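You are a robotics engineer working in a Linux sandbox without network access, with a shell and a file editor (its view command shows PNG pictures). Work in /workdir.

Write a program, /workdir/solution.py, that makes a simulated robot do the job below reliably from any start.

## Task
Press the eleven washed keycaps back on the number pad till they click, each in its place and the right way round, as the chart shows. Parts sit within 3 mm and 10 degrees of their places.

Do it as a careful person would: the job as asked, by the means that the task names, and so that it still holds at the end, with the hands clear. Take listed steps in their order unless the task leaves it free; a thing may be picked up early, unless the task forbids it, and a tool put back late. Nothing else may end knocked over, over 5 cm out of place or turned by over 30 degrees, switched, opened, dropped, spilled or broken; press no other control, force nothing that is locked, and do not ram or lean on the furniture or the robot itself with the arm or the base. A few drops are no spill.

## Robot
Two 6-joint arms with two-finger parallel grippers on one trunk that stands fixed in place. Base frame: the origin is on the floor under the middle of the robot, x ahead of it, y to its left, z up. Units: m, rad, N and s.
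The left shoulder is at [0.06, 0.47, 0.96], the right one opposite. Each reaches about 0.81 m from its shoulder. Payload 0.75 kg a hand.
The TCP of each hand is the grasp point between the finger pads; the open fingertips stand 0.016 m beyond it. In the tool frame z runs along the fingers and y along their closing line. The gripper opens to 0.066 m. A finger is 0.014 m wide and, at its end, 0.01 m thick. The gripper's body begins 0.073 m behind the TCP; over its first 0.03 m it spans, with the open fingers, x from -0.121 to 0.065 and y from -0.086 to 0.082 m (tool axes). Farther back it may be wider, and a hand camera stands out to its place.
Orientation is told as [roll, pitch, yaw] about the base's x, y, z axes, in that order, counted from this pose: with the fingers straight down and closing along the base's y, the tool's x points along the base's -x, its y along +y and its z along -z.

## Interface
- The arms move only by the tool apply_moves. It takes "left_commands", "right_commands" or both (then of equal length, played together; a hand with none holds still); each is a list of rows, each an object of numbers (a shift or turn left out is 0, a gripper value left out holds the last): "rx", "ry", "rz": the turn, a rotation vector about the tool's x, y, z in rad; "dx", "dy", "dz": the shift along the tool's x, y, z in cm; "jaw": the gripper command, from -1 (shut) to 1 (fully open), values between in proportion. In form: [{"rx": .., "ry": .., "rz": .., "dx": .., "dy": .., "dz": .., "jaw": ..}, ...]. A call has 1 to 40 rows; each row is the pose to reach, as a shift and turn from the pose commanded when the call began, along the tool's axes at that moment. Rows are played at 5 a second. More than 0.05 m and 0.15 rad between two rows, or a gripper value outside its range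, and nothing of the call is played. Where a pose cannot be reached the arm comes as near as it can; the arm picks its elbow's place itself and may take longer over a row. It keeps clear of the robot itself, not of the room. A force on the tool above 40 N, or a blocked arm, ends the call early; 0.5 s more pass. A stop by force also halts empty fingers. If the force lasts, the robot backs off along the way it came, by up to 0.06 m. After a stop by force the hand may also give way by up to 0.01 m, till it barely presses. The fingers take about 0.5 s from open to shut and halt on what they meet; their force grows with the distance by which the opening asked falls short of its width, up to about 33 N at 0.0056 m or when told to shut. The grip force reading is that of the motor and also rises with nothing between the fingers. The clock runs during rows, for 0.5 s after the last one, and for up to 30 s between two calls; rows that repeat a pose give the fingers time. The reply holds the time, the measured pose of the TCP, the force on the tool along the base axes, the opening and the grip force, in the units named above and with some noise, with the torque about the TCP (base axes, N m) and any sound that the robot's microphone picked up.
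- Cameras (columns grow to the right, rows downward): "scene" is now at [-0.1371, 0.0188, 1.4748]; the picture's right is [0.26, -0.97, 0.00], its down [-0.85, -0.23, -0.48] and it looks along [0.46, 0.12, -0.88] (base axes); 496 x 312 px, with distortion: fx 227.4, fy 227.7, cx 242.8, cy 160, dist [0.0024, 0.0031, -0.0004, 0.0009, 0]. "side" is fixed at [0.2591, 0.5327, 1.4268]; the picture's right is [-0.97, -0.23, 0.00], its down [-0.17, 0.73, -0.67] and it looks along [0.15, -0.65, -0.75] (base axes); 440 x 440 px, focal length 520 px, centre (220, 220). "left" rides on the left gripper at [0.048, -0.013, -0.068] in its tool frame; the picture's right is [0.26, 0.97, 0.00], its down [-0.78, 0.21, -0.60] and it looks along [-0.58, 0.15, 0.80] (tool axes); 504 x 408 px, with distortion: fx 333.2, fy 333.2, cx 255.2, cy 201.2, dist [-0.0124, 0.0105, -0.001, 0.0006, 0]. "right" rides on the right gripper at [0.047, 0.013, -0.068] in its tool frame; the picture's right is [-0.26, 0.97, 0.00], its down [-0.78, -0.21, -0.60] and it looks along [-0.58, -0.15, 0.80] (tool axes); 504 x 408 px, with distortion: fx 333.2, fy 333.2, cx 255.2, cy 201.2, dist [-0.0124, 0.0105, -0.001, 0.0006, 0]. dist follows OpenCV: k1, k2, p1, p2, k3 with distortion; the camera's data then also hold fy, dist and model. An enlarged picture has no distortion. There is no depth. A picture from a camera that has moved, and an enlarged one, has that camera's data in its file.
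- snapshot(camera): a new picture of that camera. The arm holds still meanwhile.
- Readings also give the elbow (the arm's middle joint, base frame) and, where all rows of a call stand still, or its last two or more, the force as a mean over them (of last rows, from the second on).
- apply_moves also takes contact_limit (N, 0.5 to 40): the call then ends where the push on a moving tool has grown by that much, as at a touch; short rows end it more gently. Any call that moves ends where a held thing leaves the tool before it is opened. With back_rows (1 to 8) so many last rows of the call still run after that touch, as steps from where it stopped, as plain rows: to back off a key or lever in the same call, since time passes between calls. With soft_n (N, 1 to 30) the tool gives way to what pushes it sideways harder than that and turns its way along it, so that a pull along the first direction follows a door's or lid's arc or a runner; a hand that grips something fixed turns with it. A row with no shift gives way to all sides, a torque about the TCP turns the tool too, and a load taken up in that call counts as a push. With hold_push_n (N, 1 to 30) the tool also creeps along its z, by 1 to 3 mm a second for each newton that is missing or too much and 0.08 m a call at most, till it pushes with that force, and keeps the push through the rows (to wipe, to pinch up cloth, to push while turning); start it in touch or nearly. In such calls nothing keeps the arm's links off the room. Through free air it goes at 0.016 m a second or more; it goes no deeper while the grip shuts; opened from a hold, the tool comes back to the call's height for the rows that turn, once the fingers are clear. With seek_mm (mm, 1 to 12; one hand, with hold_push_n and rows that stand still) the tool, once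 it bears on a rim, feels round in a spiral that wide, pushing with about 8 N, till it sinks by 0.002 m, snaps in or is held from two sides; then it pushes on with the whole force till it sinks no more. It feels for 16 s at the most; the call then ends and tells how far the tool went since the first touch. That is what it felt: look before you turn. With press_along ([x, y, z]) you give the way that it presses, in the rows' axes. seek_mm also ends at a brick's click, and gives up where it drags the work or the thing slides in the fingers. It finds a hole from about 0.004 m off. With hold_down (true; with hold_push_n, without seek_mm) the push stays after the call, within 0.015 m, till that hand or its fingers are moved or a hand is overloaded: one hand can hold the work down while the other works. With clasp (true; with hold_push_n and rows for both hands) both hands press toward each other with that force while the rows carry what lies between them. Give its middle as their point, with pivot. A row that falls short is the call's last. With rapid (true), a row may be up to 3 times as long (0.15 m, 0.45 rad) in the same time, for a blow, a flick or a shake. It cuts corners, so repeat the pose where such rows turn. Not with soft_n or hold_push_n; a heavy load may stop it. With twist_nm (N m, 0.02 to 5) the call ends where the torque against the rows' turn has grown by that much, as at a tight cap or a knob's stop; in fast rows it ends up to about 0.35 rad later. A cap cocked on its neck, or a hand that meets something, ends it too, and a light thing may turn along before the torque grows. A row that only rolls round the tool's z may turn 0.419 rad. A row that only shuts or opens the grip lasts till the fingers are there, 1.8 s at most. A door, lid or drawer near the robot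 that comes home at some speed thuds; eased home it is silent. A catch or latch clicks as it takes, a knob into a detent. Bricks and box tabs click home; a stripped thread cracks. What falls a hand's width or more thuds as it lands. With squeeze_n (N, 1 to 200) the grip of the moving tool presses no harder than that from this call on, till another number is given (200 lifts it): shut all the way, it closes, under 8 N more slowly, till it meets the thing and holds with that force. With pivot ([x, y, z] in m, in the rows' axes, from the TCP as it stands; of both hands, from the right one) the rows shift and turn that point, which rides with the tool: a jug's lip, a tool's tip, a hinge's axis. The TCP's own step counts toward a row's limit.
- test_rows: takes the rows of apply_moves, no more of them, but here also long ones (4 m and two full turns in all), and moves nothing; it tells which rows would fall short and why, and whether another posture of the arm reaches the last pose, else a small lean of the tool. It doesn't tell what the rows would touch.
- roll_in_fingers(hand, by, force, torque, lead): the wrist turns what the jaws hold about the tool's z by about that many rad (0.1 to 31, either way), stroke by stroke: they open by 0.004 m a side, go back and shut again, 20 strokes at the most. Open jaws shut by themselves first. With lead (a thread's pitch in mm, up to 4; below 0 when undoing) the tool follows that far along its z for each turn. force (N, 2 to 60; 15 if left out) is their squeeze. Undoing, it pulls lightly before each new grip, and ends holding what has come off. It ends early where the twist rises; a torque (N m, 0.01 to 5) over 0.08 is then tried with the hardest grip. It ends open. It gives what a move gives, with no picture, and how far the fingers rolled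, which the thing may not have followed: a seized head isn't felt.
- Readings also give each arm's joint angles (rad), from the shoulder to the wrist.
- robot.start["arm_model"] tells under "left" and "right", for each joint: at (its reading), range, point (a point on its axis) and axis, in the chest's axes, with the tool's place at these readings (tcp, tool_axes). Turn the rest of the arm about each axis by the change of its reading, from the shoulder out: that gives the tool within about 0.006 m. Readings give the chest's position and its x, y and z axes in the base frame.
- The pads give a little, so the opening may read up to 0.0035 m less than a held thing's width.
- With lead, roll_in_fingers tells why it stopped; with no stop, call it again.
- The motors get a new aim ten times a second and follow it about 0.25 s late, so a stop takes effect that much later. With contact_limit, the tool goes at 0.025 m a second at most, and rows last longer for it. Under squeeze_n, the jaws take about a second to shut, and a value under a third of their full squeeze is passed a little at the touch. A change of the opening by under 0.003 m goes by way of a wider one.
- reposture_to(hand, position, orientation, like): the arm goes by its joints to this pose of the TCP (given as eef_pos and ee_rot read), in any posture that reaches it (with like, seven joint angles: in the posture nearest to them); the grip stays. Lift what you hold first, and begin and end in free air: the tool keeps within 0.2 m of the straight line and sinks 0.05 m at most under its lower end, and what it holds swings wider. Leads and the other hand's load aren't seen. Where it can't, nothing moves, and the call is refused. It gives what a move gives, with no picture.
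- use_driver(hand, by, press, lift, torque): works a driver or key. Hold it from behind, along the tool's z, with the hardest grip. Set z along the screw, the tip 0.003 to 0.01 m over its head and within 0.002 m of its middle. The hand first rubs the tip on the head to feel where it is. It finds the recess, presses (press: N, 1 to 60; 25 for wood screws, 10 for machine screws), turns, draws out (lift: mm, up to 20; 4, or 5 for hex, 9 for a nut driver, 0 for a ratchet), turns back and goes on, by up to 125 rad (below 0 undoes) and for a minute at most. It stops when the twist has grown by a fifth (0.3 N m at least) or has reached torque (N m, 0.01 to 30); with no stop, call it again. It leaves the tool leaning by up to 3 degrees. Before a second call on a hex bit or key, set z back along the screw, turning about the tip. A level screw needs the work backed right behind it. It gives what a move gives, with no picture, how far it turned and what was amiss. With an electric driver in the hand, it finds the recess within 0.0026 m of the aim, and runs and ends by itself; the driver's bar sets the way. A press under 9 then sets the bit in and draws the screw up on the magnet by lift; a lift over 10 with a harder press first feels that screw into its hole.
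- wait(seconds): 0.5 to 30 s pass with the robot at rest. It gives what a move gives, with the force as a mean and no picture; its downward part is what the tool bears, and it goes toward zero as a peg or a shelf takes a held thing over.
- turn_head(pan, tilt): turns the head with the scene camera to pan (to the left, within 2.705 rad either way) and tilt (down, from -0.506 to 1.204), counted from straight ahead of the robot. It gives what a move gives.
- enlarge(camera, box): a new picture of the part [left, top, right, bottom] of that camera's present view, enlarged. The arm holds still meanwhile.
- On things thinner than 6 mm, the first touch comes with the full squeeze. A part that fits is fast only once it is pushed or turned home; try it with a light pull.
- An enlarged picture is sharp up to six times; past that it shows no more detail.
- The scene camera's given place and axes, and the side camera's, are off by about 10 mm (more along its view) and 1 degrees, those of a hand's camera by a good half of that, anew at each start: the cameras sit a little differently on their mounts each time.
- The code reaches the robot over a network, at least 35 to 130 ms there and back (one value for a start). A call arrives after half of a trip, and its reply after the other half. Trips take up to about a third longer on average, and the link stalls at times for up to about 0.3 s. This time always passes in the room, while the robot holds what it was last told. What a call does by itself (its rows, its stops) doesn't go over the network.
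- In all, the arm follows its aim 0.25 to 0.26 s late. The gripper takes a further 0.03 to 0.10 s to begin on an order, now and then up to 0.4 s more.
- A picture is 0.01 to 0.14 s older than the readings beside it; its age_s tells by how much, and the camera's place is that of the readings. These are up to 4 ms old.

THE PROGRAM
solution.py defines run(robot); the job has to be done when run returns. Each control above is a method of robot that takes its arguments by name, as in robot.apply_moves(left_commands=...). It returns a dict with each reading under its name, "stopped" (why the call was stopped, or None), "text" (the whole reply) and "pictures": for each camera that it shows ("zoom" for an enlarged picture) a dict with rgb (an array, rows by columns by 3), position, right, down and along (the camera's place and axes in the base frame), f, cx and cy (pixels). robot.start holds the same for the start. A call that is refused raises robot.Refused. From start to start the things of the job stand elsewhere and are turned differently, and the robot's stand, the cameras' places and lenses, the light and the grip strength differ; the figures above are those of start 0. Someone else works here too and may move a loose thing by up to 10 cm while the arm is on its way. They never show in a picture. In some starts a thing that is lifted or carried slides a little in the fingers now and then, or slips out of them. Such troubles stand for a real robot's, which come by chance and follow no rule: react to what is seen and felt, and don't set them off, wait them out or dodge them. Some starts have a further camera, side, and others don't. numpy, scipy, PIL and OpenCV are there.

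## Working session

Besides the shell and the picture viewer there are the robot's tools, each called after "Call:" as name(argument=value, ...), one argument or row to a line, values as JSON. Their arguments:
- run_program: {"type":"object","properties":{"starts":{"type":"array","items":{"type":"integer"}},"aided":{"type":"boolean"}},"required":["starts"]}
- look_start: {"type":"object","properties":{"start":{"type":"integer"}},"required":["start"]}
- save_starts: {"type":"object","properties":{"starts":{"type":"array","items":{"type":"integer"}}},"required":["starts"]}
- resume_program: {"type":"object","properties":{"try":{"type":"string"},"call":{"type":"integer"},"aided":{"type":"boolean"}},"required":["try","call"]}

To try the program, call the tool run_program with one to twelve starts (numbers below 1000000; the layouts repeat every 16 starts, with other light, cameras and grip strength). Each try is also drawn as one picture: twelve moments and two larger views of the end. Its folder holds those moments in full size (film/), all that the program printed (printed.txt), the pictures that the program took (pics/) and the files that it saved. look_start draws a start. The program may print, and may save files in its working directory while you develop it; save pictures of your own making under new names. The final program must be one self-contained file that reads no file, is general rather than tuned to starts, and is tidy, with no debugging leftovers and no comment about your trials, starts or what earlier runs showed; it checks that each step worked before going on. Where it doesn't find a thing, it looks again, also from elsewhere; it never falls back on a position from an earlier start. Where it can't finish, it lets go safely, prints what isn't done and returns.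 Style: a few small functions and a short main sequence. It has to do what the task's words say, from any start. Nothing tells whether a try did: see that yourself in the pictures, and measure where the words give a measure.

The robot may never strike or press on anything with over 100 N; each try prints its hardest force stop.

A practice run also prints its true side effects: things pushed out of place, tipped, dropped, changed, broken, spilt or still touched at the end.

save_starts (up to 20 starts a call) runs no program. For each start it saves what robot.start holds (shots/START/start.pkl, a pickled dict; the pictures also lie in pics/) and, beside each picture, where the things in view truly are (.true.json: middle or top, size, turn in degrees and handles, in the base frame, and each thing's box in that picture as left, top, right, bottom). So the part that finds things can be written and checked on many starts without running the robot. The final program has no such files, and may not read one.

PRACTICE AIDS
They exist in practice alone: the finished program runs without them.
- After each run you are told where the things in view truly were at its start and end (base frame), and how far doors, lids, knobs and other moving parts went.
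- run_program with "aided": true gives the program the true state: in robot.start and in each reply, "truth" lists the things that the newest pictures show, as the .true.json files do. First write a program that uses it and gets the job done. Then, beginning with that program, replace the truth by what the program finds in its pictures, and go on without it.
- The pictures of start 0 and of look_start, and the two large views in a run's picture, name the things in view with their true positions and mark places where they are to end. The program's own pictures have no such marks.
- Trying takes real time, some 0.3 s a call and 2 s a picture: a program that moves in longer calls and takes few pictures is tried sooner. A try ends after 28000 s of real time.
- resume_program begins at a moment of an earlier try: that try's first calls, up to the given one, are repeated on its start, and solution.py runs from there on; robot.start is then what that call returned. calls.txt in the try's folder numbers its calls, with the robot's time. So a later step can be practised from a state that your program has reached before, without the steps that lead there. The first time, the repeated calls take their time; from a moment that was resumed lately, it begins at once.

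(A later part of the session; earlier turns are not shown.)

```bash
cd /workdir && ls src dev && wc -l src/* && cat src/10_head.py src/20_geometry.py
```

```text
dev:
a3.py
a4.py
a4b.py
a4c.py
a5.py
a6.py
build.sh
capcal.py
d1.py
d2.py
e1.py
e2.py
e3.py
e4.py
e5.py
e6.py
e7.py
e8.py
f1.py
fingcal.py
h1.py
h2.py
h3.py
h4.py
h5.py
h6.py
hecal.py
hooks.py
kin.py
lg.py
lib0.py
lint.py
m1.py
mkleg.py
mont.py
ov.py
padcal.py
plot.py
r1.py
r2.py
r3.py
replay.py
rp.py
t_ik.py
t_ik2.py
t_vis.py
watch.py
x1.py
x10.py
x11.py
x2.py
x3.py
x4.py
x5.py
x5lib.py
x6.py
x7.py
x8.py
x9.py
xlib.py

src:
10_head.py
15_legends.py
20_geometry.py
30_vision.py
35_shapes.py
40_arm.py
50_world.py
55_moving.py
60_looking.py
70_planning.py
80_skills.py
90_main.py
   31 src/10_head.py
   70 src/15_legends.py
   98 src/20_geometry.py
  280 src/30_vision.py
  152 src/35_shapes.py
  209 src/40_arm.py
   98 src/50_world.py
   86 src/55_moving.py
  187 src/60_looking.py
  109 src/70_planning.py
  138 src/80_skills.py
   45 src/90_main.py
 1503 total
"""Press the eleven keycaps back onto the number pad.

Lengths are in mm. A pose is a 4x4 matrix. A cap's frame lies in the middle of its top face and the
pad's frame over key 5 at the height of the key tops, both with y toward the top of the legends and
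z up. A hand's frame lies between its fingertips, with the tool's axes.
"""
import base64
import re
from collections import namedtuple
from functools import cache
from itertools import combinations, product

import cv2
import numpy as np
from numpy.lib.stride_tricks import sliding_window_view
from numpy.linalg import inv, norm
from scipy.sparse import csr_matrix
from scipy.spatial.transform import Rotation

PITCH = 19.05
SEATS = {name: np.array([x * PITCH, y * PITCH, 0.]) for name, (x, y) in {
    '7': (-1, 1), '8': (0, 1), '9': (1, 1), '4': (-1, 0), '5': (0, 0), '6': (1, 0),
    '1': (-1, -1), '2': (0, -1), '3': (1, -1), '0': (-.5, -2), '.': (1, -2),
    'Num': (-1, 2), '/': (0, 2), '*': (1, 2), '-': (2, 2), '+': (2, .5), 'Ent': (2, -1.5)}.items()}
CAPS, FIXED = list(SEATS)[:11], list(SEATS)[11:]
CAP_HEIGHT, PAD_HEIGHT = 11.5, 29.
STEM_MIDDLE = np.array([0., 0., -9.])
PAD_MIDDLE, PAD_HALF = np.array([9.5, 3., 0.]), np.array([46., 60.])
OPEN, TIP = 66., 6.
DOWN = np.diag([-1., 1., -1.])

# ---------------------------------------------------------------- geometry

def frame(turn=np.eye(3), place=(0., 0., 0.)):
    pose = np.eye(4)
    pose[:3, :3], pose[:3, 3] = turn, place
    return pose


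def rotation(vector):
    return cv2.Rodrigues(np.array(vector, float))[0]


def twist(x):
    """The pose with the rotation vector x[:3] and the shift x[3:]."""
    return frame(rotation(x[:3]), x[3:])


def untwist(pose):
    return np.r_[Rotation.from_matrix(pose[:3, :3]).as_rotvec(), pose[:3, 3]]


def shift(x, y, z):
    return frame(place=(x, y, z))


def level(place, yaw):
    return twist(np.r_[0, 0, yaw, place])


def hand(place, yaw, lean=0.):
    """A hand that faces `yaw` and points down, or by -lean ahead."""
    return level(place, yaw) @ frame(DOWN @ rotation((0, lean, 0)))


def at_height(pose, z):
    """The same pose, raised to z if it is lower."""
    return shift(0, 0, max(0, z - pose[2, 3])) @ pose


def tilt_of(pose):
    return np.arccos(np.clip(pose[2, 2], -1, 1))


def yaw_of(pose):
    return np.arctan2(pose[1, 0], pose[0, 0])


def wrapped(angle):
    return (angle + np.pi) % (2 * np.pi) - np.pi


def angle_about(axis, start, end):
    """The turn about an axis that takes one direction to another."""
    return np.arctan2(np.linalg.det([axis, start, end]), start @ end - (start @ axis) * (end @ axis))


def carry(pose, points):
    return np.asarray(points) @ pose[:3, :3].T + pose[:3, 3]


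def spread(turn, place):
    """The covariance of a pose that is off by about that many degrees and mm."""
    return np.diag(np.r_[np.radians(np.ones(3) * turn), np.ones(3) * place] ** 2)


def adjoint(pose):
    """Carries a small twist from the frame `pose` over to the frame in which `pose` is given."""
    turn = pose[:3, :3]
    return np.block([[turn, np.zeros((3, 3))], [np.cross(pose[:3, 3], turn.T).T, turn]])


def half_size(name):
    """Half the width and depth of a key at its foot."""
    return np.array([9 + PITCH / 2 * (name == '0'), 9 + PITCH / 2 * (name in ('+', 'Ent'))])


def rectangle(pose, half):
    return carry(pose, [(x * half[0], y * half[1], 0) for x in (-1, 1) for y in (-1, 1)])


def cap_corners(name):
    foot = half_size(name)
    return np.array([[sx * (foot[0] - taper), sy * (foot[1] - taper), z] for sx in (-1, 1)
                     for sy in (-1, 1) for taper, z in ((1.95, 0), (0, -CAP_HEIGHT))])


def finger_corners(width, side, length):
    """The wedge that ends a finger: four corners at its tip, then four that far up."""
    return np.array([[edge * (5.03 + .275 * up) - .06 * up, side * (width / 2 + out), -up]
                     for up in (0, length) for edge in (1, -1)
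                     for out in (.06 + .097 * up, 1.76 + .44 * up)])


def finger_points(width, lengths=(0, 8, 16, 28, 42, 60)):
    """Points that span both fingers, with their blunt ends."""
    return np.array([(x * max(TIP, 5 + .275 * up), side * (width / 2 + y * max(10, 2 + .44 * up)), -up)
                     for up in lengths for x in (-1, 0, 1) for y in (0, .5, 1) for side in (1, -1)])
```

```bash
cd /workdir && cat src/30_vision.py src/35_shapes.py
```

```text
# ---------------------------------------------------------------- pictures

def blur(image, sigma):
    return cv2.GaussianBlur(image, (0, 0), sigma)


def disc(size):
    return cv2.getStructuringElement(cv2.MORPH_ELLIPSE, (int(size) | 1,) * 2)


def shrunk(image, count):
    return cv2.resize(image, (count, count), interpolation=cv2.INTER_AREA)


def dark_marks(patch, size):
    """How much darker each point is than its surroundings, for strokes under `size` samples wide."""
    ground = cv2.morphologyEx(patch, cv2.MORPH_CLOSE, disc(size))
    return (ground - patch) / (ground + 8)


def light_marks(patch, size):
    ground = cv2.morphologyEx(patch, cv2.MORPH_OPEN, disc(size))
    return (patch - ground) / (ground + 8)


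def read_legends():
    sheet = cv2.imdecode(np.frombuffer(base64.b64decode(LEGEND_SHEET), np.uint8), 0)
    return {name: np.float32(tile[::-1] > 0) for name, tile in zip(SEATS, np.split(sheet, len(SEATS)))}


INK = read_legends()
MISMATCH = None, None, 0.
ALL_ROUND = range(0, 360, 12)


def legend(name, count):
    """A key's legend on count x count samples over 14 mm, with y growing with the row."""
    return shrunk(INK[name], count)


def grid(middle, half, count):
    """count x count points that cover a level square."""
    steps = (np.arange(count) + .5) * 2 * half / count - half
    x, y = np.meshgrid(steps, steps)
    return np.dstack([x, y, 0 * x]) + middle


class View:
    """One picture without distortion. Its methods take a thing's pose in the camera's frame."""

    def __init__(self, picture):
        rgb = picture['rgb'].astype(np.float32)
        self.gray = rgb.mean(2)
        self.red = (rgb[..., 0] - rgb[..., 1:].mean(2)) / (rgb.sum(2) + 40)
        self.tone = np.log(rgb + 12)
        self.clear = np.ones_like(self.gray)
        self.focal, self.centre = picture['f'], np.array([picture['cx'], picture['cy']])

    def pixels(self, pose, points):
        points = carry(pose, points)
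        return self.centre + self.focal * points[..., :2] / np.maximum(points[..., 2:], 1)

    def sample(self, image, pixels):
        pixels = pixels.astype(np.float32)
        return cv2.remap(image, pixels[..., 0], pixels[..., 1], cv2.INTER_LINEAR)

    def hide(self, pose, corners):
        """Marks what a convex body covers."""
        hull = cv2.convexHull(np.int32(self.pixels(pose, corners).clip(-3e4, 3e4)))
        cv2.fillConvexPoly(self.clear, hull, 0)

    def flat(self, image, pose, points):
        """The image at a grid of points, and where these are in plain sight."""
        pixels = self.pixels(pose, points)
        return self.sample(image, pixels), self.sample(self.clear, pixels) > .99


def camera_pose(picture):
    axes = np.array([picture[axis] for axis in ('right', 'down', 'along')]).T
    return frame(Rotation.from_matrix(axes).as_matrix(), 1000 * np.array(picture['position']))


def slides(pose, points):
    """How far points seem to move within their level plane for each part of a small twist."""
    ray = points - inv(pose)[:3, 3]
    moves = np.concatenate([np.cross(np.eye(3), points[:, None]), np.eye(3) + 0 * points[:, None]], 1)
    return (moves[..., :2] - moves[..., 2:] * (ray[:, None, :2] / ray[:, None, 2:])).transpose(0, 2, 1)


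def legend_terms(view, pose, name, middle, soft):
    """Compares a legend with the picture: (Jacobian, residual, likeness), or None if it is hidden."""
    count = 35 if soft > .45 else 70
    step = 14 / count
    points = grid(middle, 7, count)
    patch, clear = view.flat(view.gray, pose, grid(middle, 7, 140))
    patch, clear = shrunk(patch, 70), shrunk(np.float32(clear), count) > .99
    patch = shrunk(light_marks(patch, 15) if name in FIXED else dark_marks(patch, 19), count)
    clear &= np.abs(points - middle).max(2) < 6.5
    pixel = norm(carry(pose, middle)) / view.focal
    ink = blur(legend(name, count), .7 * pixel / step + .1)
    if (ink * clear).sum() < .45 * ink.sum():
        return None
    weight = blur(np.float32(clear), soft / step) + 1e-6
    patch, ink = (blur(image * clear, soft / step) / weight for image in (patch, ink))
    slope = np.dstack(np.gradient(ink, step)[::-1])[clear]
    patch, ink, points = patch[clear], ink[clear], points[clear]
    shading = np.c_[np.ones(len(ink)), (points - middle)[:, :2]]
    jacobian = -np.einsum('ni,nij->nj', slope, slides(pose, points))
    columns = np.c_[patch, ink, jacobian]
    columns -= shading @ np.linalg.lstsq(shading, columns, rcond=None)[0]
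    patch, ink, jacobian = columns[:, 0], columns[:, 1], columns[:, 2:]
    likeness = patch @ ink / (norm(patch) * norm(ink) + 1e-9)
    if likeness < .3:
        return MISMATCH
    residual = patch * (ink @ ink) / (patch @ ink) - ink
    trust = 1 / (1 + (residual / (3 * np.median(np.abs(residual)) + .15)) ** 2)
    gain = np.sqrt(trust) * step / (.08 + .25 * pixel + 1.5 * (1 - likeness))
    return jacobian * gain[:, None], residual * gain, likeness


def stem_terms(view, pose, name, covered, soft):
    """Compares the middle of a bare red stem with the picture, as legend_terms does."""
    middle = SEATS[name] + STEM_MIDDLE
    ray = inv(pose)[:3, 3] - middle
    path = middle + np.outer(np.linspace(-1, 9, 11), ray / ray[2])
    for key in covered:
        if (np.abs(path - SEATS[key])[:, :2] < half_size(key) + 2.5 - .17 * np.arange(11)[:, None]).all(1).any():
            return None
    points = grid(middle, 8, 64)
    patch, clear = view.flat(view.red, pose, points)
    count, labels, stats, _ = cv2.connectedComponentsWithStats(np.uint8(blur(patch, 1) > .1))
    if not clear[20:44, 20:44].all():
        return None
    if count < 2:
        return MISMATCH
    blob = labels == 1 + stats[1:, 4].argmax()
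    rim = cv2.dilate(np.uint8(blob), disc(5)) > 0
    if not 7 < blob.sum() / 16 < 20 + 25 * norm(ray[:2]) / ray[2] or not clear[rim].all():
        return None
    sigma = .12 + .25 * norm(ray) / view.focal + soft / 4
    offset = (points[blob].mean(0) - middle)[:2]
    return slides(pose, middle[None])[0] / sigma, offset / sigma, 1 - norm(offset) / (4 + 8 * soft)


def fit_pose(marks, guess, doubt, start=None):
    """Refines a pose on the marks that marks(pose, soft) reports.

    Gives the pose, its covariance and the likeness of each mark that was in sight.
    """
    prior = inv(doubt)
    pose = guess if start is None else start
    for soft, least in zip((1., .8, .6, .5, .3, .2, .2, .2), (.3, .4, .5, .6, .6, .65, .7, .7)):
        terms = {name: term for name, term in marks(pose, soft).items() if term}
        good = [term for term in terms.values() if term[2] > least]
        known = prior + sum(jacobian.T @ jacobian for jacobian, _, _ in good)
        pull = sum(jacobian.T @ residual for jacobian, residual, _ in good)
        pose = pose @ twist(np.linalg.solve(known, pull - prior @ untwist(inv(guess) @ pose)))
    return pose, inv(known), {name: term[2] for name, term in terms.items()}


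def fit_cap(view, name, guess, doubt, start=None):
    pose, doubt, seen = fit_pose(
        lambda pose, soft: {name: legend_terms(view, pose, name, np.zeros(3), soft)}, guess, doubt, start)
    return pose, doubt, seen.get(name, 0.)


def fit_pad(view, seated, guess, doubt, start=None):
    covered = FIXED + list(seated)
    return fit_pose(lambda pose, soft: {
        name: legend_terms(view, pose, name, SEATS[name], soft) if name in covered
        else stem_terms(view, pose, name, covered, soft) for name in SEATS}, guess, doubt, start)


def peak(scores):
    row, column = np.unravel_index(scores.argmax(), scores.shape)
    return scores[row, column], row, column


def normalised(rows):
    rows = rows - rows.mean(-1, keepdims=True)
    return rows / np.sqrt((rows ** 2).sum(-1, keepdims=True) + .0004 * rows.shape[-1])


@cache
def template(name, yaw, size):
    """A legend turned by `yaw` degrees, with a blank margin, as a row."""
    tile = np.pad(blur(legend(name, size), .6), size // 6)
    turn = cv2.getRotationMatrix2D(((len(tile) - 1) / 2,) * 2, -yaw, 1)
    return normalised(cv2.warpAffine(tile, turn, tile.shape).ravel())


def search_caps(view, pose, reach, names, yaws, size, least=.5):
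    """Looks in the plane of `pose` for legends of `size` samples: (likeness, name, pose) for each place, best first."""
    step, side = 14 / size, size + size // 6 * 2
    count = 2 * round(reach / step) + side
    points = grid(np.zeros(3), count * step / 2, count)
    patch, clear = view.flat(blur(view.gray, .4 * step * view.focal / norm(pose[:3, 3])), pose, points)
    marks = dark_marks(patch, 4 / step) * cv2.erode(np.uint8(clear), disc(3))
    trials = list(product(names, yaws))
    bank = np.array([template(name, yaw, size) for name, yaw in trials])
    scores = (normalised(row.reshape(len(row), -1)) @ bank.T for row in sliding_window_view(marks, (side, side)))
    best, choice = map(np.array, zip(*((row.max(1), row.argmax(1)) for row in scores)))
    found = []
    while best.max() > least:
        score, row, column = peak(best)
        name, yaw = trials[choice[row, column]]
        place = points[row, column] + np.array([1, 1, 0]) * (side - 1) * step / 2
        found.append((score, name, pose @ level(place, np.radians(yaw))))
        cv2.circle(best, (int(column), int(row)), round(12 / step), 0, -1)
    return found


def search_pad(view, pose, reach, seated, yaws):
    """Looks for the pad's stems and legends around `pose`: (marks that agree, pose)."""
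    count, rim = 2 * round(reach), 60
    points = grid(np.zeros(3), count / 2 + rim, count + 2 * rim)
    shrink = .4 * view.focal / norm(pose[:3, 3]) + .01
    red, clear = view.flat(blur(view.red, shrink), pose, points + STEM_MIDDLE)
    stems = blur(np.clip((red - blur(red, 5)) / .08, 0, 1) * clear, 1.3)
    gray, clear = view.flat(blur(view.gray, shrink), pose, points)
    clear = cv2.erode(np.uint8(clear), disc(5))
    light = blur(np.clip(light_marks(gray, 5) / .5, 0, 1) * clear, 1.5) * .7
    dark = blur(np.clip(dark_marks(gray, 5) / .3, 0, 1) * clear, 2.)
    best = 0, pose
    for yaw in np.radians(yaws):
        total = np.zeros((count, count), np.float32)
        for name, seat in SEATS.items():
            x, y, _ = np.round(carry(level(np.zeros(3), yaw), seat)).astype(int) + rim
            total += (light if name in FIXED else dark if name in seated else stems)[y:y + count, x:x + count]
        score, row, column = peak(total)
        if score > best[0]:
            best = score, pose @ level(points[row + rim, column + rim], yaw)
    return best


def finger_outline(view, pose, width, edges=None):
    """Points on the outline of both fingertips, their outward normals and the edges they lie on."""
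    corners = view.pixels(pose, np.vstack([finger_corners(width, side, 22) for side in (1, -1)]))
    if edges is None:
        hulls = [first + cv2.convexHull(np.float32(corners[first:first + 8]), returnPoints=False).ravel()
                 for first in (0, 8)]
        edges = np.array([(a, b, part) for hull in hulls for a, b in zip(hull, np.roll(hull, -1))
                          if min(a % 8, b % 8) < 4 and a // 2 != b // 2 for part in np.linspace(.1, .9, 9)])
    first, last = corners[edges[:, 0].astype(int)], corners[edges[:, 1].astype(int)]
    along = (last - first) / norm(last - first, axis=1)[:, None]
    return first + edges[:, 2:] * (last - first), along[:, ::-1] * (1, -1), edges


def fit_fingers(views, guess):
    """The hand's pose in its camera's frame, from (view, opening) pairs that show the dark fingers."""
    def contrast(pose, reach):
        total = 0
        for view, width in views:
            points, normals, _ = finger_outline(view, pose, width)
            outer, inner = view.sample(view.gray, np.stack([points + reach * normals, points - reach * normals]))
            total += np.clip((outer - inner) / (outer + inner + 20), -.25, .25).mean()
        return total / len(views)

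    pose = guess
    for step, span in ((3, 5), (1, 2)):
        steps = step * (np.indices((2 * span + 1,) * 3).reshape(3, -1).T - span)
        pose = max((pose @ shift(*offset) for offset in steps), key=lambda trial: contrast(trial, 3 * step))
    prior = inv(spread(.4, 10))
    for reach in (6, 4, 3, 2, 2):
        known, pull = prior.copy(), -prior @ untwist(inv(guess) @ pose)
        for view, width in views:
            points, normals, edges = finger_outline(view, pose, width)
            offsets = np.arange(-reach, reach + .1, .25)
            rise = np.gradient(view.sample(blur(view.gray, .7), points[:, None] + normals[:, None] * offsets[:, None]), axis=1)
            top = np.maximum(rise - .6 * rise.max(1, keepdims=True), 0) + 1e-9
            residual = top @ offsets / top.sum(1)
            weight = np.clip(rise.max(1) - 1, 0, 1) / (1 + (4 * residual / reach) ** 2) / .6 ** 2
            jacobian = np.stack([((finger_outline(view, pose @ twist(nudge), width, edges)[0] - points) * normals).sum(1)
                                 for nudge in 1e-4 * np.eye(6)], 1) / 1e-4
            known += jacobian.T @ (jacobian * weight[:, None])
            pull += jacobian.T @ (residual * weight)
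        pose = pose @ twist(np.linalg.solve(known, pull))
    return pose, contrast(pose, 2)


# ---------------------------------------------------------------- caps that lie askew

FACES = np.array([(0, 4, 6, 2), (1, 3, 7, 5), (0, 2, 3, 1), (4, 5, 7, 6), (0, 1, 5, 4), (2, 6, 7, 3)])
CAP_MIDDLE = np.array([0, 0, -CAP_HEIGHT / 2])
SOCKET = 2.15
Shape = namedtuple('Shape', 'points tangents normals')


def unit(vectors):
    return vectors / norm(vectors, axis=-1, keepdims=True)


def face_normals(name):
    quads = cap_corners(name)[FACES]
    return unit(np.cross(quads[:, 1] - quads[:, 0], quads[:, 3] - quads[:, 0]))


@cache
def edges(name):
    """Points on a cap's edges and round its socket, each with its direction and the normals of two faces."""
    corners, normals = cap_corners(name), face_normals(name)
    socket = np.sign(corners) * (SOCKET, SOCKET, CAP_HEIGHT)
    lines = [(corners[a], corners[b], normals[np.isin(FACES, (a, b)).sum(1) == 2])
             for a, b in combinations(range(8), 2) if a ^ b in (1, 2, 4)]
    lines += [(socket[a], socket[b], normals[[1, 1]]) for a, b in zip(FACES[1], np.roll(FACES[1], 1))]
    rows = [(a + part * (b - a), unit(b - a), faces) for a, b, faces in lines
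            for part in np.linspace(.15, .85, 2 + int(norm(b - a) / 3))]
    return Shape(*map(np.array, zip(*rows)))


@cache
def blanks(name):
    """Points on the plain parts of a cap's faces, with their normals."""
    quads, normals = cap_corners(name)[FACES], face_normals(name)
    rows = [(np.array([(1 - u) * (1 - v), u * (1 - v), u * v, (1 - u) * v]) @ quads[face], 0, normals[[face, face]])
            for face in range(1, 6) for u, v in product(np.linspace(.2, .8, 5), repeat=2)
            if face > 1 or max(abs(u - .5), abs(v - .5)) > .25]
    return Shape(*map(np.array, zip(*rows)))


def facing(shape, toward):
    """Which points of a shape can be seen from these directions."""
    return np.einsum('mfi,...i->...mf', shape.normals, toward).max(-1) > .15


def edge_terms(view, pose, name, soft):
    """Compares a cap's edges with the picture, as legend_terms does."""
    shape, eye = edges(name), inv(pose)[:3, 3]
    seen = facing(shape, unit(eye - CAP_MIDDLE)) & view.flat(view.gray, pose, shape.points[None])[1][0]
    if seen.sum() < 15:
        return None
    points = shape.points[seen]
    across = unit(np.cross(shape.tangents[seen], eye - points))
    offsets = np.linspace(-1, 1, 31) * (.4 + 2.2 * soft)
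    strip = points[:, None] + across[:, None] * offsets[:, None]
    profile = sum(view.flat(view.tone, pose, strip + along * shape.tangents[seen, None])[0] for along in (-.7, 0, .7))
    step = offsets[1] - offsets[0]
    rise = norm(np.gradient(cv2.GaussianBlur(profile / 3, (0, 1), (.1 + .15 * soft) / step), step, axis=1), axis=2)
    rise[:, 1:-1] *= (rise[:, 1:-1] >= rise[:, 2:]) & (rise[:, 1:-1] >= rise[:, :-2])
    support = (rise ** 2 / (rise ** 2 + .12 ** 2) * np.exp(-1.5 * (offsets / offsets[-1]) ** 2))[:, 1:-1]
    residual, support = offsets[1:-1][support.argmax(1)], support.max(1)
    gain = support / (.3 + soft / 2)
    return np.c_[np.cross(points, across), across] * gain[:, None], residual * gain, support.mean()


def roughness(view, pose, name):
    """Which part of a cap's plain faces shows an edge or is dark in the picture."""
    shape = blanks(name)
    points = shape.points[facing(shape, unit(inv(pose)[:3, 3] - CAP_MIDDLE))]
    if not len(points):
        return 0
    steps = np.vstack([np.eye(3), -np.eye(3)]) @ pose[:3, :3] * .6
    around, clear = view.flat(view.tone, pose, points[:, None] + steps)
    change = norm(np.ptp(around, axis=1), axis=1)
    return np.mean(change ** 2 / (change ** 2 + .2 ** 2) * clear.all(1))


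def top_in_sight(pose):
    return unit(inv(pose)[:3, 3])[2] > .35


def fit_shape(view, name, guess, doubt, start):
    """Refines the pose of a cap that may lie any way up: (likeness, pose). A legend counts for more than edges."""
    def marks(pose, soft):
        return {'edges': edge_terms(view, pose, name, soft),
                'legend': top_in_sight(start) and legend_terms(view, pose, name, np.zeros(3), soft)}

    pose, _, seen = fit_pose(marks, guess, doubt, start)
    likeness = seen.get('edges', 0) - roughness(view, pose, name)
    if top_in_sight(pose):
        return 5 * (seen.get('legend', 0) - .8) + likeness / 2, pose
    middle, beside = (view.flat(view.gray, pose, grid((x, 0, -CAP_HEIGHT), 1.4, 4))[0].mean() for x in (0, 5.5))
    return likeness - (unit(inv(pose)[:3, 3])[2] < -.3 and middle > .8 * beside), pose


def search_legend(view, pose, reach, name, count):
    """Looks for a legend at any tilt around the middle of a frame: that many of (likeness, pose), best first."""
    ray = unit(inv(pose)[:3, 3])
    square = pose @ frame(rotation(np.cross((0, 0, 1), ray)), 5 * ray)
    planes = [square @ twist([tilt * np.cos(way), tilt * np.sin(way), 0, 0, 0, 0])
              for tilt, ways in ((0, 1), (.5, 6), (.8, 10), (1.05, 14)) for way in np.linspace(0, 2 * np.pi, ways, False)]
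    found = [(score, pose) for plane in planes
             for score, _, pose in search_caps(view, plane, 1.3 * reach, [name], ALL_ROUND, 20, .6)[:2]]
    return sorted(found, key=lambda trial: -trial[0])[:count]


@cache
def postures(name, resting):
    """Turns that cover all the ways in which a cap may lie, or just those on a face other than its foot."""
    step, period = (10, 180) if name == '0' else (15, 90)
    if resting:
        angles = [(way, 99.6, spin) for way in range(0, 360, step) for spin in range(0, period, 90)]
        angles += [(0, 180, spin) for spin in range(0, period, step)]
    else:
        angles = [(way, tilt, spin) for tilt in range(0, 181, 15) for spin in range(0, period, step)
                  for way in np.linspace(0, 360, 1 + int(24 * np.sin(np.radians(tilt))), False)]
    return Rotation.from_euler('ZYZ', angles, degrees=True).as_matrix()


def search_shapes(view, pose, reach, name, turns, count):
    """Looks for a cap's edges around the middle of a level frame: that many of (likeness, pose), best first."""
    rim, ray = round(1.3 * norm(cap_corners(name)[1])) + 5, unit(inv(pose)[:3, 3])
    size = 2 * (reach + rim) + 1
    patch, clear = view.flat(view.tone, pose, grid(np.zeros(3), size / 2, 3 * size))
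    down, along = np.gradient(blur(patch, 1), 1 / 3, axis=(0, 1))
    whole = (down ** 2 + along ** 2).sum(2) + .12 ** 2
    maps = [(((down * np.cos(way) - along * np.sin(way)) ** 2).sum(2) / whole) ** 3 for way in np.arange(8) * np.pi / 8]
    maps = [blur(cv2.dilate(blur(np.float32(image), 1) * clear, disc(3)), 1.5) for image in maps]
    maps = np.array([shrunk(image, size) for image in maps + [.12 ** 2 / whole - 1]])
    windows = sliding_window_view(maps, (2 * reach + 1,) * 2, (1, 2)).reshape(-1, (2 * reach + 1) ** 2)
    turns = turns[(ray @ turns)[:, 2] < .45]
    project = np.c_[np.eye(2), -ray[:2] / ray[2]] @ turns
    bank = np.zeros((len(turns), 9, 2 * rim + 1, 2 * rim + 1), np.float32)
    for shape in (edges(name), blanks(name)):
        x, y = (project @ (shape.points - CAP_MIDDLE).T).round().clip(-rim, rim).astype(int).transpose(1, 0, 2) + rim
        kind = 8
        if shape.tangents.any():
            u, v = (project @ shape.tangents.T).transpose(1, 0, 2)
            kind = np.round(np.arctan2(v, u) * 8 / np.pi).astype(int) % 8
        seen = facing(shape, ray @ turns)
        np.add.at(bank, (np.arange(len(turns))[:, None], kind, y, x), seen / (seen.sum(1, keepdims=True) + 8))
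    scores = csr_matrix(bank.reshape(len(turns), -1)) @ windows
    found = []
    for _ in range(count):
        score, turn, place = peak(scores)
        y, x = np.array(divmod(place, 2 * reach + 1)) - reach
        found.append((score, pose @ frame(turns[turn], (x, y, 0)) @ shift(*-CAP_MIDDLE)))
        near = norm(np.indices((2 * reach + 1,) * 2).reshape(2, -1).T - reach - (y, x), axis=1) < 5
        scores[np.ix_(np.einsum('tij,ij->t', turns, turns[turn]) > 2.8, near)] = -1
    return found
```

```bash
cd /workdir && cat src/40_arm.py src/50_world.py src/55_moving.py
```

```text
# ---------------------------------------------------------------- arms

JOINTS = [0, 1, 3, 4, 5, 6]
NEARLY_STRAIGHT = .3
FINGERTIPS = shift(2.7, 0, 16)
# How far a joint's command must lead its angle to turn it down or up (rad), and its stiffness (N mm/rad).
LEADS = np.array([[-5.5, 5.5], [-35, -7], [-15, -3.5], [-3, 3], [-2.5, 2.5], [-7, 7]]) / 1000
STIFFNESS = np.array([43, 265, 227, 10, 37, 10]) * 1000.


class Setback(Exception):
    """A step did not work out."""


class Arm:
    """One arm with its hand camera. Poses are those of the fingertips as they truly stand."""

    def __init__(self, robot, side):
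        self.robot, self.side = robot, side
        start, model = robot.start, robot.start['arm_model'][side]
        chest = frame(np.array(start['chest axes']).T, 1000 * np.array(start['chest position']))
        axes = np.array(model['axis'])[JOINTS] @ chest[:3, :3].T
        self.axes = axes / norm(axes, axis=1)[:, None]
        self.points = carry(chest, 1000 * np.array(model['point'])[JOINTS])
        self.rest, self.limits = np.array(model['at'])[JOINTS], np.array(model['range'])[JOINTS]
        self.rest_pose = chest @ frame(Rotation.from_matrix(np.array(model['tool_axes']).T).as_matrix(),
                                       1000 * np.array(model['tcp']))
        self.outward, self.clicks = np.sign(self.points[0, 1]), 0
        self.take(start)
        self.in_camera = inv(camera_pose(start['pictures'][side])) @ self.read @ FINGERTIPS
        self.errors = np.zeros(12)
        self.trim, self.unsure = np.zeros(6), 1.
        self.command = self.led(self.angles, 0)
        self.holding, self.held, self.direct = None, None, False

    def take(self, reply):
        """Notes the readings of a reply."""
        turn = Rotation.from_euler('xyz', reply[self.side + '_ee_rot']).as_matrix() @ DOWN
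        self.read = frame(turn, 1000 * np.array(reply[self.side + '_eef_pos']))
        self.angles = self.solve(self.read)
        self.width = 1000 * reply[self.side + '_width']
        self.touching = reply[self.side + '_ft_force'][2] > 4
        self.clicks += bool(re.search('^heard.*(snap|click)', reply['text'], re.MULTILINE))
        self.stopped = reply['stopped']

    def chain(self, angles):
        """The TCP's pose at these joint angles, and each joint's twist about the base's origin."""
        pose, twists = np.eye(4), []
        for axis, point, angle in zip(self.axes, self.points, angles - self.rest):
            twists.append(np.r_[pose[:3, :3] @ axis, pose[:3, :3] @ point + pose[:3, 3]])
            turn = rotation(axis * angle)
            pose = pose @ frame(turn, point - turn @ point)
        twists = np.array(twists)
        return pose @ self.rest_pose, np.c_[twists[:, :3], np.cross(twists[:, 3:], twists[:, :3])].T

    def solve(self, goal):
        """The joint angles, elbow up, that put the TCP at `goal`; the arm is straight if that is too far."""
        axes, motion = self.axes, goal @ inv(self.rest_pose)
        shoulder, elbow, wrist = self.points[[1, 2, 4]]
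        upper, fore, out = elbow - shoulder, wrist - elbow, carry(motion, wrist) - shoulder
        bend = np.arccos(min(1, (out @ out - upper @ upper - fore @ fore) / (2 * norm(upper) * norm(fore))))
        bend -= angle_about(axes[2], upper, fore)
        swing = angle_about(axes[0], upper + fore, out)
        dip = angle_about(axes[1], upper + rotation(axes[2] * bend) @ fore, out @ rotation(axes[0] * swing))
        left = (rotation(axes[0] * swing) @ rotation(axes[1] * (dip + bend))).T @ motion[:3, :3]
        roll = angle_about(axes[3], axes[5], left @ axes[5])
        left = rotation(-axes[3] * roll) @ left
        pitch = angle_about(axes[4], axes[5], left @ axes[5])
        spin = angle_about(axes[5], axes[4], rotation(-axes[4] * pitch) @ left @ axes[4])
        return wrapped(self.rest + (swing, dip, bend, roll, pitch, spin))

    def tips(self, angles):
        """Where the fingertips stand at these joint readings."""
        return self.chain(angles + self.errors[:6])[0] @ FINGERTIPS @ twist(self.errors[6:])

    @property
    def pose(self):
        return self.read @ inv(self.chain(self.angles)[0]) @ self.tips(self.angles)

    @property
    def camera(self):
        return self.pose @ inv(self.in_camera)

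    def posture(self, pose):
        """The joint readings that put the fingertips at `pose`, or None if it is out of reach."""
        angles = self.solve(pose @ inv(FINGERTIPS @ twist(self.errors[6:]))) - self.errors[:6]
        inside = (angles > self.limits[:, 0] + .04).all() and (angles < self.limits[:, 1] - .04).all()
        return angles if inside and min(angles[2], angles[4]) > NEARLY_STRAIGHT else None

    def play(self, commands, width=None, **options):
        """Commands a list of joint angles, one a row, and raises if the arm is stopped."""
        steps, last = [], self.command
        for angles in commands:
            change = untwist(inv(self.chain(last)[0]) @ self.chain(angles)[0])
            count = int(max(norm(change[:3]) / .14, norm(change[3:]) / 42)) + 1
            steps += [last + (angles - last) * part / count for part in range(1, count + 1)]
            last = angles
        for first in range(0, len(steps), 20):
            base, rows = inv(self.chain(self.command)[0]), []
            for angles in steps[first:first + 20]:
                row = untwist(base @ self.chain(angles)[0]) * (1, 1, 1, .1, .1, .1)
                rows.append(dict(zip(('rx', 'ry', 'rz', 'dx', 'dy', 'dz'), row.round(6).tolist())))
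                if width is not None:
                    rows[-1]['jaw'] = float(np.clip(2 * width / OPEN - 1, -1, 1))
            self.take(self.robot.apply_moves(**{self.side + '_commands': rows}, **options))
            self.command = self.angles if self.stopped else angles
            if self.stopped:
                raise Setback(self.stopped)

    def reset(self, angles):
        """Commands a posture outright, where rows would count from a command that is not known."""
        pose = self.chain(self.led(angles, 0))[0]
        self.take(self.robot.reposture_to(
            hand=self.side, position=(pose[:3, 3] / 1000).tolist(), like=np.insert(angles, 2, 0).tolist(),
            orientation=Rotation.from_matrix(pose[:3, :3] @ DOWN).as_euler('xyz').tolist()))
        self.command = self.led(angles, 0)

    def led(self, angles, way):
        """The command that brings the joints to `angles` when they turn that way, or holds them there."""
        return angles + self.trim + LEADS.mean(1) + np.ptp(LEADS, axis=1) / 2 * np.clip(way / 5e-4, -1, 1)

    def line(self, start, goal, pace):
        """Postures that take the TCP straight from one posture to another, `pace` mm a row."""
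        here, there = self.chain(start)[0], self.chain(goal)[0]
        turn = max(norm(untwist(inv(here) @ there)[:3]), *np.abs(goal - start))
        count = int(max(norm(there[:3, 3] - here[:3, 3]) / pace, turn / .12)) + 1
        path = []
        for part in np.arange(1, count) / count:
            angles = start + part * (goal - start)
            pose = frame(self.chain(angles)[0][:3, :3], here[:3, 3] + part * (there - here)[:3, 3])
            straight = self.solve(pose)
            path.append(straight if straight[2] > NEARLY_STRAIGHT and abs(straight[5] - angles[5]) < 1 else angles)
        return path + [goal]

    def follow(self, postures, pace=25, width=None):
        """Goes through postures on straight lines, and ends in the middle of the joints' slack, where they don't creep."""
        commands, last = [], self.angles
        for posture in postures:
            for n, angles in enumerate(self.line(last, posture, pace)):
                commands += [self.led(last, angles - last)] * (n == 0) + [self.led(angles, angles - last)]
                last = angles
        self.play(commands + commands[-1:] * 2 + [self.led(last, 0)], width)

    def reach(self, pose):
        angles = self.posture(pose)
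        if angles is None:
            raise Setback('out of reach')
        return angles

    def move(self, *poses, pace=25, width=None):
        """Goes to within a few mm of each pose in turn."""
        self.follow([self.reach(pose) for pose in poses], pace, width)

    def jacobian(self, angles):
        """How the fingertips move with each joint."""
        pose, twists = self.chain(angles + self.errors[:6])
        return twists[3:] + np.cross(twists[:3].T, (pose @ FINGERTIPS)[:3, 3]).T

    def run_up(self, angles, drop):
        """A turn of every joint that, in sum, lowers the fingertips by `drop`."""
        way = np.array([3, 0, 10, 0, 0, 10]) / 1000 * min(1, drop / 4)
        jacobian = self.jacobian(angles)
        way[[1, 3, 4]] = np.linalg.solve(jacobian[:, [1, 3, 4]], (0, 0, -drop) - jacobian @ way)
        return way

    def lower_to(self, pose, width=None):
        """Comes down onto a pose, always with the same run-up, so that friction takes the same toll."""
        angles = self.reach(pose)
        self.unsure += min(1, 3 * np.abs(angles - self.angles).max()) + .05
        self.follow([angles - self.run_up(angles, 5), angles], width=width)
        if not self.touching:
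            self.unsure /= 1 + self.unsure
            self.trim = (self.trim + self.unsure * (angles - self.angles).clip(-.008, .008)).clip(-.014, .014)

    def settle(self, pose, across, upright, width=None):
        """Lowers the fingertips onto a pose until the readings show them that near to it, or they touch something."""
        for slack in np.linspace(1, 1.6, 9):
            self.lower_to(pose, width)
            miss = (pose - self.pose)[:3, 3]
            if norm(miss[:2]) < across * slack and abs(miss[2]) < upright * slack:
                return True
            if self.touching:
                break
        return False

    def push(self, pose, force):
        """Bears down with about that many newtons on what stands at `pose`."""
        angles = self.reach(pose)
        self.play([self.led(angles, self.run_up(angles, 5)) - self.jacobian(angles)[2] * force / STIFFNESS] * 2)

    def grip(self, width, squeeze=200):
        self.play([self.command], width, squeeze_n=squeeze)

    def look(self, points=None, zoom=6):
        """A picture of these points of the room, or of all that the camera sees."""
        whole = self.robot.start['pictures'][self.side]
        size = np.array(whole['rgb'].shape[1::-1])
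        box = np.r_[0, 0, size]
        if points is not None:
            seen = carry(inv(self.camera), points)
            pixels = ((whole['cx'], whole['cy']) + whole['f'] * seen[:, :2] / np.maximum(seen[:, 2:], 1)).clip(0, size)
            half = size / 2 * np.clip((np.ptp(pixels, axis=0) / size).max(), 1 / zoom, 1)
            middle = np.clip((pixels.min(0) + pixels.max(0)) / 2, half, size - half)
            box = np.r_[middle - half, middle + half]
        view = View(self.robot.enlarge(camera=self.side, box=[round(edge) for edge in box])['pictures']['zoom'])
        for side in (1, -1):
            view.hide(self.in_camera, finger_corners(self.width - .8, side, 55) + (0, 0, .4))
        return view

# ---------------------------------------------------------------- what is where

DECK_FRONT, DECK_TOP = 180., 845.
USUAL_BENCH, SWITCH_TOP = 760., -5.5


class World:
    """A Kalman filter over the arms' errors, the bench's height and the places of the things on it.

    A cap is `known` while it stands on the bench, `seated` once it is on its stem, and then `clicked`.
    """

    def __init__(self, arms):
        self.arms = arms
        self.slots = {name: slice(25 + 3 * n, 28 + 3 * n) for n, name in enumerate(['pad'] + CAPS)}
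        self.state = np.zeros(25 + 3 * len(self.slots))
        self.state[24] = USUAL_BENCH
        errors = np.r_[np.radians([1.5, 1, 1, 2.5, 2, 2.5, .4, .4, .4]), 1, .5, .5]
        self.doubt = np.diag(np.r_[errors, errors, 30, np.ones(3 * len(self.slots))] ** 2)
        self.last = {}
        for n, arm in enumerate(arms):
            arm.errors = self.state[12 * n:12 * n + 12]
            self.last[arm] = arm.angles
        self.known, self.seated, self.clicked = set(), set(), set()
        self.places, self.failures = [], []

    @property
    def bench(self):
        return self.state[24]

    def pose(self, name):
        yaw, x, y = self.state[self.slots[name]]
        return level((x, y, self.bench + (PAD_HEIGHT if name == 'pad' else CAP_HEIGHT)), yaw)

    def seat(self, name):
        return self.pose('pad') @ shift(*SEATS[name])

    def put(self, name, pose):
        """Starts afresh with a thing at about this pose."""
        slot = self.slots[name]
        self.state[slot] = yaw_of(pose), *pose[:2, 3]
        self.doubt[slot], self.doubt[:, slot] = 0, 0
        self.doubt[slot, slot] = np.diag([.2, 15, 15]) ** 2
        self.known.add(name)
        self.places += list(rectangle(pose @ shift(*PAD_MIDDLE), PAD_HALF)[:, :2]) if name == 'pad' else [pose[:2, 3]]

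    def nudge(self, name):
        """Allows for a thing having been pushed a little."""
        slot = self.slots[name]
        self.doubt[slot, slot] += np.diag([.02, 2, 2]) ** 2

    def expect(self, arm, name):
        """A thing's pose in the camera's frame, its covariance, and how it depends on the state."""
        first = 12 * self.arms.index(arm)
        joints = range(first, first + 6)
        self.doubt[joints, joints] += (.002 * np.abs(arm.angles - self.last[arm]).max()) ** 2
        self.last[arm] = arm.angles
        pose, camera = self.pose(name), arm.camera
        effect = np.zeros((6, len(self.state)))
        effect[:, joints] = -adjoint(inv(pose)) @ arm.chain(arm.angles + arm.errors[:6])[1]
        effect[:, first + 6:first + 12] = -adjoint(inv(pose) @ camera @ arm.in_camera)
        effect[5, 24] = 1
        effect[2:5, self.slots[name]] = np.block([[1, np.zeros(2)], [np.zeros((2, 1)), pose[:2, :2].T]])
        return inv(camera) @ pose, effect @ self.doubt @ effect.T + spread(.2, .3), effect

    def learn(self, expected, pose, doubt):
        guess, prior, effect = expected
        gain = self.doubt @ effect.T @ inv(prior)
        self.state += gain @ untwist(inv(guess) @ pose)
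        self.doubt -= gain @ (prior - doubt) @ gain.T

    def heights(self, points, ignore=()):
        """How far points lie above the pad, the loose caps and the robot's deck."""
        tops = np.where(points[:, 0] < DECK_FRONT, DECK_TOP, -np.inf)
        for name in self.known - set(ignore):
            pose = self.pose(name)
            middle, half = (PAD_MIDDLE, PAD_HALF) if name == 'pad' else (0, half_size(name))
            over = (np.abs(carry(inv(pose), points) - middle)[:, :2] < half + 2.5).all(1)
            tops[over] = np.maximum(tops[over], pose[2, 3])
        return points[:, 2] - tops

    def trespass(self, points):
        """How deep points reach into what may stand around the caps: the chart behind, parts at the sides."""
        if not self.places:
            return 0
        low, high = np.min(self.places, 0), np.max(self.places, 0)
        x, y, z = (points - (0, 0, self.bench)).T
        behind = np.minimum(x - high[0] - 25 - z / 2, 285 - z)
        beside = np.minimum(np.maximum(low[1] - y, y - high[1]) - 60, 88 - z)
        return max(0, behind.max()) + max(0, beside.max()) / 3


def surprise(expected, pose):
    """By how many standard deviations a pose differs from the expected one."""
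    change = untwist(inv(expected[0]) @ pose)
    return np.sqrt(change @ np.linalg.solve(expected[1], change))


# ---------------------------------------------------------------- getting about

BODY = np.array(list(product(np.linspace(-124, 62, 8), np.linspace(-86, 86, 7), (-89, -119))))


def clash(world, pose, width, margin=0., ignore=()):
    """A cost for how badly the hand is in the way of things at this pose."""
    points = carry(pose, np.vstack([BODY, finger_points(width)]))
    deep = margin - world.heights(points, ignore).min()
    low = world.bench + 40 - points[:len(BODY), 2].min()
    return (6 + min(deep, 20) if deep > 0 else 0) + .3 * world.trespass(points) + .1 * max(low, 0)


def travel(world, arm, goal, height=50, width=None):
    """Goes up, across and down to `goal`, as low as is clear of everything."""
    routes = []
    for lift in (0, 15, 35, 60, 100, 150):
        ends = [arm.posture(at_height(pose, world.bench + height + lift)) for pose in (arm.pose, goal)]
        if any(angles is None for angles in ends):
            continue
        poses = [arm.tips(angles) for angles in arm.line(*ends, 20)]
        cost = max(clash(world, pose, max(arm.width, width or 0), 7) for pose in poses)
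        routes.append((cost + lift / 200, ends))
        if cost < .1:
            break
    if not routes:
        raise Setback('out of reach')
    postures = [arm.angles] + min(routes, key=lambda route: route[0])[1] + [arm.reach(goal)]
    arm.follow([angles for last, angles in zip(postures, postures[1:]) if np.abs(angles - last).max() > .002],
               width=width)


def parking(arm):
    return hand((280, arm.outward * 420, 1000), 0)


def park(world, arm):
    if norm((arm.pose - parking(arm))[:3, 3]) > 40:
        travel(world, arm, parking(arm))


def make_room(world, arm):
    for other in world.arms:
        if other is not arm:
            park(world, other)


def bearing(arm, point):
    return np.arctan2(*(point - arm.points[0])[1::-1])


def view_from(world, arm, point, distance, turn=0.):
    """Takes the hand's camera to about that distance from a point; tells whether it could."""
    for farther, part, lean in product((1, 1.3, 1.7), (1, .5, 0), (.15, -.1, -.3, -.5)):
        back = distance * farther
        pose = hand(point, bearing(arm, point) + turn * part, lean) @ shift(.34 * back - 45, 0, 84 - .94 * back)
        angles = arm.posture(pose)
        if angles is not None and angles[2] > .55 and clash(world, pose, OPEN, 25) < 1:
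            make_room(world, arm)
            travel(world, arm, pose, width=None if arm.holding else OPEN)
            return True
    return False


def nearest_arm(world, point):
    """The arm that is busy with a cap, else the one that is best placed for this point."""
    return min(world.arms, key=lambda arm: (
        not arm.holding, norm(point - arm.points[1]) + .15 * norm(point - arm.pose[:3, 3])))


def draw_back(world, arm):
    """Lifts a hand that has met with a setback, and takes note if its cap is gone."""
    stopped = arm.stopped
    if arm.holding and (arm.width < 8 or 'left the tool' in str(stopped)):
        world.put(arm.holding, arm.pose)
        world.known.discard(arm.holding)
        arm.holding = None
    for height in (50, 30):
        angles = arm.posture(at_height(arm.pose, world.bench + height))
        if angles is not None and (stopped or arm.pose[2, 3] < world.bench + height - 10):
            arm.follow([angles])
            break
    if stopped:
        arm.reset(arm.angles)
```

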